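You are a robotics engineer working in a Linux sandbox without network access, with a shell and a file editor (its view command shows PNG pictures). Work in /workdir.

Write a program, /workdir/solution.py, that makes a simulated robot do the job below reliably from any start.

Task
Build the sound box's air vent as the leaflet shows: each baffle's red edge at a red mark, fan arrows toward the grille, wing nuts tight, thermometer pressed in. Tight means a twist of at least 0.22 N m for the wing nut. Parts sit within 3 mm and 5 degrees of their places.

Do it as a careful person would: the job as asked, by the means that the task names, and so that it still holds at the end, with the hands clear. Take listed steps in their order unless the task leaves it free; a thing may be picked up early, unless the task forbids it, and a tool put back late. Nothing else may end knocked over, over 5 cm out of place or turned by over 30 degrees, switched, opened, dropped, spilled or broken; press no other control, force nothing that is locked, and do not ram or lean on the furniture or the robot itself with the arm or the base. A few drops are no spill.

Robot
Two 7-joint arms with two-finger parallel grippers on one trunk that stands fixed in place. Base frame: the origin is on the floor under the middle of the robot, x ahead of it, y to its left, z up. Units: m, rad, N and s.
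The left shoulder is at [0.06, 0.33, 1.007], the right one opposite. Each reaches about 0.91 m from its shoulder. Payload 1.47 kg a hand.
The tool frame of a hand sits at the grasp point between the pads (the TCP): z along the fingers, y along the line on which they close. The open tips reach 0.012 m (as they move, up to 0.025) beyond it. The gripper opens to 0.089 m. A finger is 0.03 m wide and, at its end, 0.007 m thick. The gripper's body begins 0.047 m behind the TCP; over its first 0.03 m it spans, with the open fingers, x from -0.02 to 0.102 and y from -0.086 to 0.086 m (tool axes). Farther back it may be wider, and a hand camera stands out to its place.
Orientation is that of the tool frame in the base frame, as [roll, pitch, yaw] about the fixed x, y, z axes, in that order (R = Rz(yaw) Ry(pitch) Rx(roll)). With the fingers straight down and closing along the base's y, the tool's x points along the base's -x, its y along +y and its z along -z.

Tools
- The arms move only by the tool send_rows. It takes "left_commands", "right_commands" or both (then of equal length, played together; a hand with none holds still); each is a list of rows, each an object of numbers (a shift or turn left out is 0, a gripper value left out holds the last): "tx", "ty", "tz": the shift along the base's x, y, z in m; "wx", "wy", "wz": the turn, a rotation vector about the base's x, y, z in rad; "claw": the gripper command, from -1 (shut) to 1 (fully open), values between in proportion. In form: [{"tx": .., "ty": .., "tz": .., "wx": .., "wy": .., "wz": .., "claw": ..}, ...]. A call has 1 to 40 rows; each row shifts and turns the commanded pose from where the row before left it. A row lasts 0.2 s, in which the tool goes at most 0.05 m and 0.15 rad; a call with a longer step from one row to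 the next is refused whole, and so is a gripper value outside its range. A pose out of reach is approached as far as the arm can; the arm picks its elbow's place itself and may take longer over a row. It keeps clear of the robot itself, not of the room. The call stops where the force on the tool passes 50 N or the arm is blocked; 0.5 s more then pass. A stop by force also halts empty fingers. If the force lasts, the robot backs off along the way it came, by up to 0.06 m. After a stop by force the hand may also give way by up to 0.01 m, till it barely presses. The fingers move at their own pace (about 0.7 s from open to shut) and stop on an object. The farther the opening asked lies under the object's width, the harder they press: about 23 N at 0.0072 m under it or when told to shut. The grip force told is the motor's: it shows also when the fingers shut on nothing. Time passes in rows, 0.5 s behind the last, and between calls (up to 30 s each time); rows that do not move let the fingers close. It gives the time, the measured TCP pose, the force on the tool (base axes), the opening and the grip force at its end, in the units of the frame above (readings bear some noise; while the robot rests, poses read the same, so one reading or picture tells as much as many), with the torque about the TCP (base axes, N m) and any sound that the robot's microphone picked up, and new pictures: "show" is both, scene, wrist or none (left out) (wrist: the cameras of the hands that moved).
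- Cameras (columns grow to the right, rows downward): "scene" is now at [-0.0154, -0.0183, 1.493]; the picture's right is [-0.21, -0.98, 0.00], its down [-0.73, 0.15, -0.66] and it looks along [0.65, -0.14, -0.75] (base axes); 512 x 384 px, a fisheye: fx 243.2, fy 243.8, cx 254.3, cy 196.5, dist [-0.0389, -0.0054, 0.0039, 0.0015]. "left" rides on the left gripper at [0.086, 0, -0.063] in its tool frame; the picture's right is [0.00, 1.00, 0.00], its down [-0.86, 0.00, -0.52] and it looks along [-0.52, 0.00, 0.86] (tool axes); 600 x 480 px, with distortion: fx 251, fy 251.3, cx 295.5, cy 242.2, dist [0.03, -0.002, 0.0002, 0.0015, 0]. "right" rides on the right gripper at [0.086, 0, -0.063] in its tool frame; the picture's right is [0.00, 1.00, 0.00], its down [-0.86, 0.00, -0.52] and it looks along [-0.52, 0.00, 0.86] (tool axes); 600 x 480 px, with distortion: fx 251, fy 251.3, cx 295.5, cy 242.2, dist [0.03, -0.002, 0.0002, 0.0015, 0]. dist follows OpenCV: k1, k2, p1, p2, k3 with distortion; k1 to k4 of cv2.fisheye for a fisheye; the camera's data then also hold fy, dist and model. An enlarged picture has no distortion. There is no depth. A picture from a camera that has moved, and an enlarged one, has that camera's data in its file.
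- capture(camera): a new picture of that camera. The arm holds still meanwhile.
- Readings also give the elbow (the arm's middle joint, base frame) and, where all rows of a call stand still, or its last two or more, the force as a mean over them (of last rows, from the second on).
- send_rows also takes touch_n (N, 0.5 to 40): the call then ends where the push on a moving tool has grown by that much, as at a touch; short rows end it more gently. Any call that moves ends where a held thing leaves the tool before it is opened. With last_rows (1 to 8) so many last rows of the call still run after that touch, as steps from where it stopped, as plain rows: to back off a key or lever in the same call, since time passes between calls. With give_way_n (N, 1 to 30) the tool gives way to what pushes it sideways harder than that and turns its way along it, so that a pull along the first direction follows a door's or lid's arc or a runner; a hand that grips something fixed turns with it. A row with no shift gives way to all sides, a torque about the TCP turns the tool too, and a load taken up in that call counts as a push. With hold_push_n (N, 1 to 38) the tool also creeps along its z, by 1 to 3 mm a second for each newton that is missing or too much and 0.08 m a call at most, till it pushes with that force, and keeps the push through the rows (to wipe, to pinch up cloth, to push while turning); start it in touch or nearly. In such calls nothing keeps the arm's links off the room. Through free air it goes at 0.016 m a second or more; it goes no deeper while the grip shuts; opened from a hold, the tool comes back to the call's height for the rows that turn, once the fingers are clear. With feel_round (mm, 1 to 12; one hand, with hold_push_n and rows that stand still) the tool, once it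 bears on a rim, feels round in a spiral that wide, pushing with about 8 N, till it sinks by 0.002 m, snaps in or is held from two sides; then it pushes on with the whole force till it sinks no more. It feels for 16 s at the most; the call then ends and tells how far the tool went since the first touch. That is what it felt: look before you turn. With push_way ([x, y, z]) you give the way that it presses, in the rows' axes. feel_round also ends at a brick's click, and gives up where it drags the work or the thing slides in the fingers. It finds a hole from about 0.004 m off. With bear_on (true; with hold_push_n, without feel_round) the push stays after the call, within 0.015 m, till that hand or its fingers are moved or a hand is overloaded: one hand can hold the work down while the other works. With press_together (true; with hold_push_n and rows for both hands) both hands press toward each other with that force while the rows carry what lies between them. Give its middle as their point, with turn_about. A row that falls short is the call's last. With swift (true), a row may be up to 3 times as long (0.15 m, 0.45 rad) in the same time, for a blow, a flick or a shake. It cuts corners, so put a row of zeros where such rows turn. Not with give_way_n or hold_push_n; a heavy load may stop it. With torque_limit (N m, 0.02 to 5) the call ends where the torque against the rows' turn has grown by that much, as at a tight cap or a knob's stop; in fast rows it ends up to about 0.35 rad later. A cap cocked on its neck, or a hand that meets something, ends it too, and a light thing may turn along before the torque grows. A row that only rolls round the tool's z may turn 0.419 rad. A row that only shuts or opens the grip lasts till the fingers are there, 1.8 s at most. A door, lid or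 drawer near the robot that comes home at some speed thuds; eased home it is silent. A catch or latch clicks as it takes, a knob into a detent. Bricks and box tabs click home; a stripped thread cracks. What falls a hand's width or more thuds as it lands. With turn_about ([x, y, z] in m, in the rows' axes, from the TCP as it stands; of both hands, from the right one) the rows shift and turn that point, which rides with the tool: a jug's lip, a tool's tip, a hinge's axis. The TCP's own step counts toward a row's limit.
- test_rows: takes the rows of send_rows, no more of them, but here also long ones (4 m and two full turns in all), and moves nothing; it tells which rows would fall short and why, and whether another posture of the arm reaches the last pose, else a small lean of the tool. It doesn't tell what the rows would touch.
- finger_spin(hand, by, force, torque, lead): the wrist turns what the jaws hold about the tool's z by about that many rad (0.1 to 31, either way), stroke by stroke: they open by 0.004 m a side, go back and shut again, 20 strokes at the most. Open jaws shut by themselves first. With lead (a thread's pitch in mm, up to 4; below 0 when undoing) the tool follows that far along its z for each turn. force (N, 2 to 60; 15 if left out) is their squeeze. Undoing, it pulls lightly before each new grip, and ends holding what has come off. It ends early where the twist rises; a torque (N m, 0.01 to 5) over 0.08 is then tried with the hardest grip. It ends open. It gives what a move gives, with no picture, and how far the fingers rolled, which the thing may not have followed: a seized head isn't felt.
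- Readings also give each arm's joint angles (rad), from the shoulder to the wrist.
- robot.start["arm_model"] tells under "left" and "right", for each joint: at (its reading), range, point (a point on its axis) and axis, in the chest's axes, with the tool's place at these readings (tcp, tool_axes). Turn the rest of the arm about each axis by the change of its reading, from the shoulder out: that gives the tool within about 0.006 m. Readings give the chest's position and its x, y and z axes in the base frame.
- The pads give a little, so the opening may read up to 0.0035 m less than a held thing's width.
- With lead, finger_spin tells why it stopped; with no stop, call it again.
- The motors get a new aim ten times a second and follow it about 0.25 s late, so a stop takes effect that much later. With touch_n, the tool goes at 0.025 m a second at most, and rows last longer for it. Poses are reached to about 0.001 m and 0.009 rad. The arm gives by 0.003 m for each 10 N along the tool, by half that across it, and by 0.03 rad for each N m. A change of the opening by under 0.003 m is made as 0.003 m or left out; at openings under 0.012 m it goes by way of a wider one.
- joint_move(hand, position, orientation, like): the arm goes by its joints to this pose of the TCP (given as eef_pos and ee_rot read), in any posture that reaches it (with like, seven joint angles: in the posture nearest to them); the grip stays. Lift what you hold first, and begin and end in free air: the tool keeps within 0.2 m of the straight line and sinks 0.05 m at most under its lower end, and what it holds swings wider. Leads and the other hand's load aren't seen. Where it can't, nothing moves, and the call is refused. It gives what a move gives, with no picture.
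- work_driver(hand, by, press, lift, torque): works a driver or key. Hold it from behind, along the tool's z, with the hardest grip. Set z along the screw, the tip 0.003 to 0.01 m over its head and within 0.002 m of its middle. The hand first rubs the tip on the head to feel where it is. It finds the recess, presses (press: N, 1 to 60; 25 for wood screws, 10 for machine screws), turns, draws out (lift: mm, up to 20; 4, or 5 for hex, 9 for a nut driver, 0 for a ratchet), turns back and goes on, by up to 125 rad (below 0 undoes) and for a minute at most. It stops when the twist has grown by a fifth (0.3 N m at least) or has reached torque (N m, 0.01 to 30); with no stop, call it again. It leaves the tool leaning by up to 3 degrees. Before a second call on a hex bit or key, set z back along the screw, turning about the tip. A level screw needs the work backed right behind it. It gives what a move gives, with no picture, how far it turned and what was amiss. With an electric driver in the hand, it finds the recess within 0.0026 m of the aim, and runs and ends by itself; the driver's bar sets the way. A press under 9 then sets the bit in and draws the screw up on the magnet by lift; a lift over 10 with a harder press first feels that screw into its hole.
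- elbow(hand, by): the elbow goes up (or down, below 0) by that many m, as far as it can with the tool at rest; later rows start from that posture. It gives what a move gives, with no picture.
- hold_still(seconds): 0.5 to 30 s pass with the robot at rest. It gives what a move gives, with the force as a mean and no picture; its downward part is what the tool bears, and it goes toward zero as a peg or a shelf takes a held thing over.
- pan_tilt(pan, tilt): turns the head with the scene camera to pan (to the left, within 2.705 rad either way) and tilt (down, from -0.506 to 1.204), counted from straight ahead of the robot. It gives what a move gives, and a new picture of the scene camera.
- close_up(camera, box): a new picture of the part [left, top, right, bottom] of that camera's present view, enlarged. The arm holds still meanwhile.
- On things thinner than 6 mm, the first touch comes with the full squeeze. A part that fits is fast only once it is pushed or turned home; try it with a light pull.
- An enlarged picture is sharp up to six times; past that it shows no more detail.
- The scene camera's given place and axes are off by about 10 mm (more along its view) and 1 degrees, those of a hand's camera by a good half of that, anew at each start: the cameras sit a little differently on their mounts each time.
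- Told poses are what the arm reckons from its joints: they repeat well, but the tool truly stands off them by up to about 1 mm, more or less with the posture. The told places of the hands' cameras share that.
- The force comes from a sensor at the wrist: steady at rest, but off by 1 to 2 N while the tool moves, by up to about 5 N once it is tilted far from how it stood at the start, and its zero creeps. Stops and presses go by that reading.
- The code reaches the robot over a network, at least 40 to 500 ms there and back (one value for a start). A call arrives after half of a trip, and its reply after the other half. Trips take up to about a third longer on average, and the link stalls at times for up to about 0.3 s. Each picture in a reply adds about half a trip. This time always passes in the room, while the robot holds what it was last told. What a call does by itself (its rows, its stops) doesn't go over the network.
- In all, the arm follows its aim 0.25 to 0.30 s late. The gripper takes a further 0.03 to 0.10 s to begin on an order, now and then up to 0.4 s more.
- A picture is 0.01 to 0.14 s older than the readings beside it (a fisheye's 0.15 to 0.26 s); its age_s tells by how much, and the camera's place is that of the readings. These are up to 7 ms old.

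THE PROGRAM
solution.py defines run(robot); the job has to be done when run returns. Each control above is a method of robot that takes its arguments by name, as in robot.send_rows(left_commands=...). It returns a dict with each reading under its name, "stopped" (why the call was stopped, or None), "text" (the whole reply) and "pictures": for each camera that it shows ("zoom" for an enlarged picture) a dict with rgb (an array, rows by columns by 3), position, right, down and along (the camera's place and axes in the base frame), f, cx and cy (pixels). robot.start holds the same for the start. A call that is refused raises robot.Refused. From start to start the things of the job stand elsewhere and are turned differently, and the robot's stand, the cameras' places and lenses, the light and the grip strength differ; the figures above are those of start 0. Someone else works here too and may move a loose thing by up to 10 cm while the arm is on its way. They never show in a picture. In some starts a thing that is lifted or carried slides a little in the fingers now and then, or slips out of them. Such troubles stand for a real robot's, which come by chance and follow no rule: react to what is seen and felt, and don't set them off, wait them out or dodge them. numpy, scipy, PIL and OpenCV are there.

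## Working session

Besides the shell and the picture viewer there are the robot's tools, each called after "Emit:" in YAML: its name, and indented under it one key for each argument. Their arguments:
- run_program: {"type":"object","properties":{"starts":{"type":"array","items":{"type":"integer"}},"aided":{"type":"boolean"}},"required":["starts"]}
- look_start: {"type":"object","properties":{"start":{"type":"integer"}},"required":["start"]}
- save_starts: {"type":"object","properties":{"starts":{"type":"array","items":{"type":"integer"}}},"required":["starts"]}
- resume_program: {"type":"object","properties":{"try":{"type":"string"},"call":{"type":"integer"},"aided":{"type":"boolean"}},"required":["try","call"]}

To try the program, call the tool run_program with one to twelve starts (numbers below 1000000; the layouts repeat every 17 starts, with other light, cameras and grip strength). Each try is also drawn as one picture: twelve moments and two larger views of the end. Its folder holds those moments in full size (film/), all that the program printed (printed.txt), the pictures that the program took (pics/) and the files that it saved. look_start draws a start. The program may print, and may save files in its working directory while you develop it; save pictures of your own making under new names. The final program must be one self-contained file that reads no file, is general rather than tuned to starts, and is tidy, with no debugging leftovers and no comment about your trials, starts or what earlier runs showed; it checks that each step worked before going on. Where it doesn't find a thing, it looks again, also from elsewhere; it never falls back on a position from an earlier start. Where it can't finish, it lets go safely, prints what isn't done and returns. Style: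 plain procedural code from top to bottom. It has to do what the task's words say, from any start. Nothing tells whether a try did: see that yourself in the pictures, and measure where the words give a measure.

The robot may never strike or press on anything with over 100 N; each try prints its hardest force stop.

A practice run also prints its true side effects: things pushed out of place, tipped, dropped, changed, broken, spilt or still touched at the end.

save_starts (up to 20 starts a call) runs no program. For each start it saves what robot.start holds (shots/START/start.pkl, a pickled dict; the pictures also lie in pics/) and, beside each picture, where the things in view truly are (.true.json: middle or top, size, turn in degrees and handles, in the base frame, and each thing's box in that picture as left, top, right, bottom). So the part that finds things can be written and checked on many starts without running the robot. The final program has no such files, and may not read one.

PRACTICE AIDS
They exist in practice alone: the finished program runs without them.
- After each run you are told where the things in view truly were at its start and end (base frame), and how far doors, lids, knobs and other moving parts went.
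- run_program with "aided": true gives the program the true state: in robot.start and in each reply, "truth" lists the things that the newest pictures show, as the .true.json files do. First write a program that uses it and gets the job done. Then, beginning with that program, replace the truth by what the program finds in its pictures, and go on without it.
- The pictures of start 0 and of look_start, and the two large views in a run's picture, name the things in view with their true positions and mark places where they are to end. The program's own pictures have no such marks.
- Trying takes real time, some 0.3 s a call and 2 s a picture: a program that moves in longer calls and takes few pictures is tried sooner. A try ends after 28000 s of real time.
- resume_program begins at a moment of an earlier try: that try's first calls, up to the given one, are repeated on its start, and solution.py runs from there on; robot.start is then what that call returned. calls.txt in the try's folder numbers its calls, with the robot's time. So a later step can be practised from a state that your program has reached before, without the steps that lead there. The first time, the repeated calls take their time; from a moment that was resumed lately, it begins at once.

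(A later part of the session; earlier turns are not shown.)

```bash
cd /workdir; ls; ls dev dev_016 tools; wc -l dev/*.py; cat tools/mk.sh
```

```text
__pycache__
dev
dev_016
pics
runs
shots
solution.py
start0
tools
dev:
p1_arm.py
p2_shapes.py
p3_see.py
p4_edges.py
p5_colours.py
p6_find.py
p7_grasp.py
p8_handle.py
p9_job.py
x1.py
x2.py
x3.py
x4.py
x5.py
x_base.py
x_log.py
x_resume.py

dev_016:
p1_arm.py
p2_shapes.py
p3_see.py
p4_edges.py
p5_colours.py
p6_find.py
p7_grasp.py
p8_handle.py
p9_job.py
x1.py
x2.py
x3.py
x4.py
x5.py
x_base.py
x_log.py
x_resume.py

tools:
__pycache__
ba.py
ba2.py
ba3.py
cal.py
cams5.pkl
ed.py
fake.py
kin0.py
lay.py
mk.sh
mont.py
orth.py
plan1.py
reach.py
res.sh
seen.pkl
show.py
stat.py
survey.py
t1.py
t2.py
v1.py
v2.py
v3.py
v4.py
v5.py
v6.py
   428 dev/p1_arm.py
   214 dev/p2_shapes.py
    90 dev/p3_see.py
   183 dev/p4_edges.py
   219 dev/p5_colours.py
   157 dev/p6_find.py
   137 dev/p7_grasp.py
   144 dev/p8_handle.py
   228 dev/p9_job.py
    21 dev/x1.py
    44 dev/x2.py
    28 dev/x3.py
    28 dev/x4.py
    37 dev/x5.py
    63 dev/x_base.py
    59 dev/x_log.py
     5 dev/x_resume.py
  2085 total
#!/bin/bash
cd /workdir; cat dev/p*.py "$@" > solution.py; python3 -m pyflakes solution.py 2>/dev/null | grep -v "redefinition\|imported but" ; python3 -m py_compile solution.py
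```

```bash
cd /workdir; cat dev/p1_arm.py
```

```text
"""Builds the sound box's air vent as its leaflet shows."""
import itertools

import cv2
import numpy as np
from scipy.optimize import least_squares
from scipy.spatial.transform import Rotation

MM = 0.001
TABLE = 0.73
UP = np.array([0.0, 0.0, 1.0])
HANDS = ("right", "left")
OTHER = {"left": "right", "right": "left"}
SIDE = {"left": 1.0, "right": -1.0}
ROW = ("tx", "ty", "tz", "wx", "wy", "wz")
STILL = {"tx": 0.0}

NOW = {}      # the robot and its newest readings
AIM = {}      # hand -> the pose it was last told to take
LENS = {}     # camera -> a whole picture of it, for its focal length and size
MOUNT = {}    # camera -> its pose on what carries it
PLACE = {}    # thing -> its pose in the base frame
BUILT = {}    # part that is in its place -> its pose in the duct's frame
HELD = {}     # hand -> (thing, its pose in the tool frame)
DOUBT = {}    # part whose pose is not sure -> the point at which it was last known


class Trouble(Exception):
    """A step did not work."""


# ---------------------------------------------------------------- poses

def unit(v):
    v = np.asarray(v, float)
    return v / np.maximum(np.linalg.norm(v, axis=-1, keepdims=True), 1e-12)


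def shift(x=0.0, y=0.0, z=0.0):
    """Pure shifts as 4x4 poses; arrays give stacks of poses."""
    p = np.stack(np.broadcast_arrays(x, y, z), -1)
    T = np.tile(np.eye(4), p.shape[:-1] + (1, 1))
    T[..., :3, 3] = p
    return T


def turn(axis, degrees):
    """Pure turns about "x", "y" or "z" as 4x4 poses."""
    a = np.radians(degrees)
    i, j = {"x": (1, 2), "y": (2, 0), "z": (0, 1)}[axis]
    T = np.tile(np.eye(4), np.shape(a) + (1, 1))
    T[..., i, i] = T[..., j, j] = np.cos(a)
    T[..., j, i] = np.sin(a)
    T[..., i, j] = -np.sin(a)
    return T


def inverse(T):
    out = np.zeros_like(T)
    out[..., :3, :3] = np.swapaxes(T[..., :3, :3], -1, -2)
    out[..., :3, 3:] = -out[..., :3, :3] @ T[..., :3, 3:]
    out[..., 3, 3] = 1.0
    return out


def carry(T, points):
    """Points (n, 3) taken through one pose or a stack of poses."""
    return points @ np.swapaxes(T[..., :3, :3], -1, -2) + T[..., None, :3, 3]


def combine(*stacks):
    """All products of one pose out of each stack."""
    out = np.eye(4)[None]
    for stack in stacks:
        out = (out[:, None] @ np.reshape(stack, (1, -1, 4, 4))).reshape(-1, 4, 4)
    return out


def nudge(T, step):
    """T shifted by step[:3] and turned about its own origin by the rotation vector step[3:]."""
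    step = np.asarray(step, float)
    out = np.tile(T, step.shape[:-1] + (1, 1))
    out[..., :3, :3] = Rotation.from_rotvec(step[..., 3:]).as_matrix() @ T[:3, :3]
    out[..., :3, 3] += step[..., :3]
    return out


def between(A, B):
    """The step that nudges A onto B."""
    return np.r_[B[:3, 3] - A[:3, 3], Rotation.from_matrix(B[:3, :3] @ A[:3, :3].T).as_rotvec()]


def apart(A, B, lever=0.05):
    """How far two poses differ, with their turn counted at the end of a lever."""
    step = between(A, B)
    return np.linalg.norm(step[:3]) + lever * np.linalg.norm(step[3:])


def heading(v):
    return np.degrees(np.arctan2(v[1], v[0]))


# ---------------------------------------------------------------- the robot's calls

def call(control, **arguments):
    reply = getattr(NOW["robot"], control)(**arguments)
    NOW.update(reply)
    for hand, (name, grip) in HELD.items():
        PLACE[name] = tool(hand) @ grip
    return reply


def tool(hand):
    T = shift(*NOW[hand + "_eef_pos"])
    T[:3, :3] = Rotation.from_euler("xyz", NOW[hand + "_ee_rot"]).as_matrix()
    return T


def joints(hand):
    return np.array(NOW[hand + "_joint angles"], float)


def opening(hand):
    return NOW[hand + "_grip_width"]


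def force(hand):
    return np.array(NOW[hand + "_contact_force"], float)


def rest():
    call("hold_still", seconds=0.5)


def send(hand, rows, **options):
    """Plays rows and keeps track of the commanded pose. Tells whether nothing stopped the hand."""
    stopped = call("send_rows", **{hand + "_commands": rows}, **options)["stopped"]
    for row in rows:
        AIM[hand] = nudge(AIM[hand], [row.get(key, 0.0) for key in ROW])
    if stopped or "hold_push_n" in options or "give_way_n" in options:
        AIM[hand] = tool(hand)
    return not stopped


def rows_for(step, stride=0.03, sweep=0.12):
    count = int(max(1, np.ceil(np.linalg.norm(step[:3]) / stride), np.ceil(np.linalg.norm(step[3:]) / sweep)))
    count = min(count, 38)
    return [dict(zip(ROW, (np.asarray(step) / count).tolist()))] * count


def glide(hand, goal, stride=0.03, **options):
    """Goes straight to a pose. Tells whether nothing stopped the hand."""
    return send(hand, rows_for(between(AIM[hand], goal), stride) + [STILL], **options)


def jaws(hand, width):
    send(hand, [{"claw": float(np.clip(width / 0.0444 - 1.0, -1.0, 1.0))}])


# ---------------------------------------------------------------- the arms' kinematics

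UPPER_ARM = np.array([0.0525, 0.0, 0.293])
FOREARM = np.array([-0.0775, 0.0, 0.3425])
WRIST_TO_TOOL = np.array([-0.076, 0.0, 0.2468])
JOINT_LOW = np.array([-3.054, -2.024, -3.054, -0.052, -3.054, -1.658, -3.054])
JOINT_HIGH = np.array([3.054, 2.059, 3.054, 3.159, 3.054, 3.106, 3.054])
STRETCH = 0.646


def shoulder(hand):
    return np.array([0.06, 0.33 * SIDE[hand], 1.007])


def joint_signs(hand):
    return np.where(np.arange(7) % 2 == 0, -SIDE[hand], 1.0)


def forward(hand, q):
    """The tool's poses for postures (n, 7), and balls (centres, radii) that cover the arm."""
    q = np.degrees(np.atleast_2d(q) * joint_signs(hand)).T
    upper = shift(*shoulder(hand)) @ turn("z", q[0]) @ turn("y", q[1]) @ turn("z", q[2])
    fore = upper @ shift(*UPPER_ARM) @ turn("y", q[3])
    wrist = fore @ shift(*FOREARM) @ turn("z", q[4]) @ turn("y", q[5])
    T = wrist @ shift(*WRIST_TO_TOOL) @ turn("z", q[6] + 180.0)
    centres = np.concatenate([
        carry(upper, np.array([[0, 0, 0], [0, 0, 0.17], UPPER_ARM])),
        carry(fore, np.array([[-0.07, 0, 0.08], [-0.0775, 0, 0.16], [-0.0775, 0, 0.25], FOREARM])),
        carry(wrist, np.array([[-0.07, 0, 0.01], [-0.076, 0, 0.06]]))], 1)
    return T, centres, np.array([0.125, 0.07, 0.085, 0.06, 0.055, 0.06, 0.07, 0.055, 0.048])


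def stretch_needed(hand, T):
    """The least distance from shoulder to wrist with which tool poses can be taken."""
    axis = T[..., :3, 2]
    line = T[..., :3, 3] - WRIST_TO_TOOL[2] * axis - shoulder(hand)
    along = np.sum(line * axis, -1)
    across = np.linalg.norm(line - along[..., None] * axis, axis=-1)
    return np.hypot(along, across + WRIST_TO_TOOL[0])


def postures(hand, T):
    """All postures that give a tool pose, found for a fine series of last joint angles."""
    q7 = np.radians(np.arange(-168.0, 168.1, 2.0))
    wrist = T @ turn("z", -180.0 - np.degrees(q7)) @ shift(*-WRIST_TO_TOOL)
    line = wrist[:, :3, 3] - shoulder(hand)
    span = np.linalg.norm(line, axis=1)
    a, b = np.linalg.norm(UPPER_ARM), np.linalg.norm(FOREARM)
    straight = np.arctan2(UPPER_ARM[0], UPPER_ARM[2]) - np.arctan2(FOREARM[0], FOREARM[2])
    q4 = straight + np.arccos(np.clip((span ** 2 - a * a - b * b) / (2 * a * b), -1, 1))
    unbend = turn("y", -np.degrees(q4))[:, :3, :3]
    local = unit(unbend @ UPPER_ARM + FOREARM)
    line = unit(line)
    hinge = wrist[:, :3, 1]
    lean = np.sum(hinge * line, 1)
    first = unit(hinge - lean[:, None] * line)
    share = -local[:, 2] * lean / np.sqrt(np.maximum(1 - lean ** 2, 1e-9))
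    left_over = local[:, 0] ** 2 - share ** 2
    found = []
    for branch, flip in itertools.product((1, -1), (1, -1)):
        z = (local[:, 2:] * line + share[:, None] * first
             + branch * np.sqrt(np.maximum(left_over, 0))[:, None] * np.cross(line, first))
        x = (line - local[:, 2:] * z) / local[:, :1]
        fore = np.stack([x, np.cross(z, x), z], 2)
        U = fore @ unbend
        W = np.swapaxes(fore, 1, 2) @ wrist[:, :3, :3]
        q = np.stack([np.arctan2(flip * U[:, 1, 2], flip * U[:, 0, 2]), flip * np.arccos(np.clip(U[:, 2, 2], -1, 1)),
                      np.arctan2(flip * U[:, 2, 1], -flip * U[:, 2, 0]), q4, np.arctan2(-W[:, 0, 1], W[:, 1, 1]),
                      np.arctan2(-W[:, 2, 0], W[:, 2, 2]), q7], 1) * joint_signs(hand)
        fine = (left_over > 0) & (span < STRETCH) & (span > 0.2) & (np.abs(q[:, 0]) < 2.0)
        found.append(q[fine & np.all((q > JOINT_LOW + 0.1) & (q < JOINT_HIGH - 0.1), 1)])
    return np.concatenate(found)


def strain(q):
    """How awkward postures are: twisted, or near the ends of the joints."""
    room = np.minimum(q - JOINT_LOW, JOINT_HIGH - q)
    return (0.5 * q[..., 2] ** 2 + 0.12 * q[..., 4] ** 2 + 4.0 * np.sum(np.maximum(0.5 - room, 0) ** 2, -1)
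            + 2.0 * np.maximum(-0.8 - q[..., 5], 0))


def posture_for(hand, poses, near=None):
    """The easiest posture for the first pose from which the others are near, and its strain; else None."""
    q = postures(hand, poses[0])
    cost = strain(q)
    if near is not None:
        cost = cost + 0.1 * np.abs(q - near).sum(1)
    for T in poses[1:]:
        onward = postures(hand, T)
        if not len(q) or not len(onward):
            return None
        jump = np.abs(q[:, None] - onward[None]).max(2)
        cost = cost + np.where(jump < 0.9, jump + strain(onward), np.inf).min(1) / (len(poses) - 1)
    order = np.argsort(cost)[:12]
    order = order[np.isfinite(cost[order])]
    if not len(order):
        return None
    _, centres, radii = forward(hand, q[order])
    order = order[clearance(centres, radii) > 0.01]
    return (q[order[0]], cost[order[0]]) if len(order) else None


# ---------------------------------------------------------------- keeping clear

ROOMY = 0.05    # wider gaps count as this one


def fingertip(width):
    """How far the fingers reach beyond the TCP at an opening."""
    return np.sqrt(0.05 ** 2 - (width / 2 - 0.0105) ** 2) - 0.025


def hand_balls(width):
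    """Balls (centres, radii) in the tool frame that cover fingers, gripper and camera."""
    half, tip = width / 2 / MM, fingertip(width) / MM
    balls = [(94, 0, -79, 19), (70, 0, -98, 9), (50, 0, -111, 9), (-42, 0, -100, 27),
             (0, 0, -135, 44), (0, 0, -170, 50)]
    for s in (1, -1):
        balls += [(x, s * (half + 3.5), tip - z, 3.5) for x in (-11.5, -4, 4, 11.5) for z in (3.5, 11, 19, 27, 35)]
        balls += [(x, s * (half + 7), tip - z, 6) for x in (-4, 4) for z in (16, 28)]
        balls += [(x, s * (half + 9), tip - 44, 8) for x in (-7, 7)]
        balls += [(0, s * (half + 22), tip - 60, 13), (0, s * (0.75 * half + 41), -44 - 0.5 * half, 12)]
        balls += [(0, s * y, z, r) for y, z, r in ((10, -45, 15), (11, -66, 24), (32, -66, 24), (22, -100, 32))]
    balls = np.array(balls) * MM
    return balls[:, :3], balls[:, 3]


def clearance(centres, radii, skip=()):
    """For each set of balls (k, n, 3): the least gap to the table and to the things on it."""
    gap = np.full(len(centres), ROOMY) if "table" in skip else (centres[..., 2] - radii).min(1) - TABLE
    carried = [name for name, _ in HELD.values()]
    for name, T in PLACE.items():
        if name not in skip and name not in carried:
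            gap = np.minimum(gap, gap_to(name, T, centres, radii))
    return gap


def gap_to(name, T, centres, radii):
    solids, hull = shape(name)["solids"], carry(T, shape(name)["hull"])
    radii = np.broadcast_to(radii, centres.shape[:2])
    near = np.ones(radii.shape, bool)
    for k, (low, high) in enumerate(zip(hull.min(0), hull.max(0))):
        near &= np.abs(centres[..., k] - (low + high) / 2) < radii + (high - low) / 2 + ROOMY
    gap = np.full(radii.shape, ROOMY)
    local = ((centres[near] - T[:3, 3]) @ T[:3, :3]).T[:, None]
    over = np.maximum(solids[:, 0].T[..., None] - local, local - solids[:, 1].T[..., None])
    gap[near] = (np.sqrt(np.sum(np.maximum(over, 0) ** 2, 0)) + np.minimum(over.max(0), 0)).min(0) - radii[near]
    return gap.min(1)


def hand_and_load(hand):
    points, sizes = hand_balls(opening(hand))
    if hand in HELD:
        name, grip = HELD[hand]
        load = carry(grip, shape(name)["hull"])
        points, sizes = np.r_[points, load], np.r_[sizes, np.full(len(load), 2 * MM)]
    return points, sizes


def arm_balls(hand, q):
    """Balls that cover arm, hand and load in each of the postures."""
    (T, centres, radii), (points, sizes) = forward(hand, q), hand_and_load(hand)
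    return np.concatenate([centres, carry(T, points)], 1), np.r_[radii, sizes]


def arms_gap(hand, q, other_q):
    centres, radii = arm_balls(hand, q)
    others, sizes = arm_balls(OTHER[hand], other_q)
    return np.array([(np.linalg.norm(c[:, None] - others[0], axis=2) - radii[:, None] - sizes).min() for c in centres])


def freedom(hand, way):
    """What share of the wanted room the arm has on a way through postures. Near its ends less is wanted."""
    q = np.concatenate([np.linspace(a, b, int(np.abs(b - a).max() / 0.06) + 8) for a, b in zip(way, way[1:])])
    gap = np.minimum(clearance(*arm_balls(hand, q)), arms_gap(hand, q, joints(OTHER[hand])))
    tcp = forward(hand, q)[0][:, :3, 3]
    for share in (1.0, 0.7, 0.5, 0.3):
        wanted = [gap[k] - 0.25 * abs(gap[k]) + 0.1 * share ** 2 * np.linalg.norm(tcp - tcp[k], axis=1) for k in (0, -1)]
        if np.all(gap >= np.minimum(np.min(wanted, 0), 0.025 * share)):
            return share
    return 0.0


def swing(hand, end):
    """Follows the straight way in the joints, in pieces that bow only a little."""
    start = joints(hand)
    T = forward(hand, np.linspace(start, end, 13))[0]
    bow = T[:, :3, 3] - np.linspace(T[0, :3, 3], T[-1, :3, 3], 13)
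    if np.linalg.norm(bow, axis=1).max() > 0.1 or bow[:, 2].min() < -0.03:
        swing(hand, (start + end) / 2)
        swing(hand, end)
        return
    try:
        reply = call("joint_move", hand=hand, position=T[-1, :3, 3].tolist(), like=end.tolist(),
                     orientation=Rotation.from_matrix(T[-1, :3, :3]).as_euler("xyz").tolist())
    except NOW["robot"].Refused as refusal:
        raise Trouble("the %s arm found no way: %s" % (hand, refusal))
    AIM[hand] = T[-1]
    if reply["stopped"]:
        rest()
        AIM[hand] = tool(hand)
        raise Trouble("the %s arm was stopped: %s" % (hand, reply["stopped"]))


def drawn_back(hand, q, height):
    """A posture like q with the tool higher up and, where need be, nearer to the shoulder."""
    T = forward(hand, q)[0][0]
    inward = unit((shoulder(hand) - T[:3, 3]) * [1, 1, 0])
    for back in (0.0, 0.02, 0.05, 0.1, 0.15):
        options = postures(hand, shift(*(height * UP + back * inward)) @ T)
        if len(options):
            return options[np.argmin(np.abs(options - q).sum(1))]
    return q


def draw_clear(hand):
    """Lifts a load straight up, or draws an empty hand straight back, till it has room."""
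    way, room = (UP, 0.04) if hand in HELD else (-AIM[hand][:3, 2], 0.015)
    lengths = np.arange(0.0, 0.13, 0.01)
    poses = shift(*np.outer(way, lengths)) @ AIM[hand]
    points, sizes = hand_and_load(hand)
    worth = np.minimum(clearance(carry(poses, points), sizes), room) - 0.05 * lengths
    best = np.argmax(worth - (stretch_needed(hand, poses) > STRETCH - 0.01))
    if best:
        glide(hand, poses[best], 0.015)


def ways_between(hand, start, end):
    """Ways from one posture to another, the plainest first."""
    for rises in sorted(itertools.product((0, 0.06, 0.14, 0.25), repeat=2), key=sum):
        yield [start] + [drawn_back(hand, q, rise) for q, rise in zip((start, end), rises) if rise] + [end]
    chance = np.random.default_rng(int(NOW["time"]))
    for rises in chance.uniform(0.02, 0.25, (60, 3)):
        middle = np.clip(chance.normal((start + end) / 2, 0.3), JOINT_LOW + 0.2, JOINT_HIGH - 0.2)
        yield [start] + [drawn_back(hand, q, rise) for q, rise in zip((start, middle, end), rises)] + [end]


def travel(hand, end):
    """Takes the arm to a posture through free air."""
    if np.abs(joints(hand) - end).max() < 0.01:
        return
    draw_clear(hand)
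    best, most = None, 0.0
    for way in ways_between(hand, joints(hand), end):
        share = freedom(hand, way)
        if share > most:
            best, most = way, share
        if most == 1.0:
            break
    if not best:
        raise Trouble("no free way for the %s arm" % hand)
    for q in best[1:]:
        swing(hand, q)
    rest()


def pointing_down(yaw):
    """The tool pointing down, with its camera on the side that yaw names."""
    return turn("z", yaw) @ turn("x", 180.0)


def park(hand):
    """Takes the arm to its own side, out of the way, with its camera looking toward the middle of the table."""
    q = postures(hand, shift(0.30, 0.60 * SIDE[hand], 1.06) @ pointing_down(115.0 * SIDE[hand]) @ turn("y", -20.0))
    travel(hand, q[np.argmin(strain(q))])
    if hand not in HELD and opening(hand) < 0.085:
        jaws(hand, 0.089)
```

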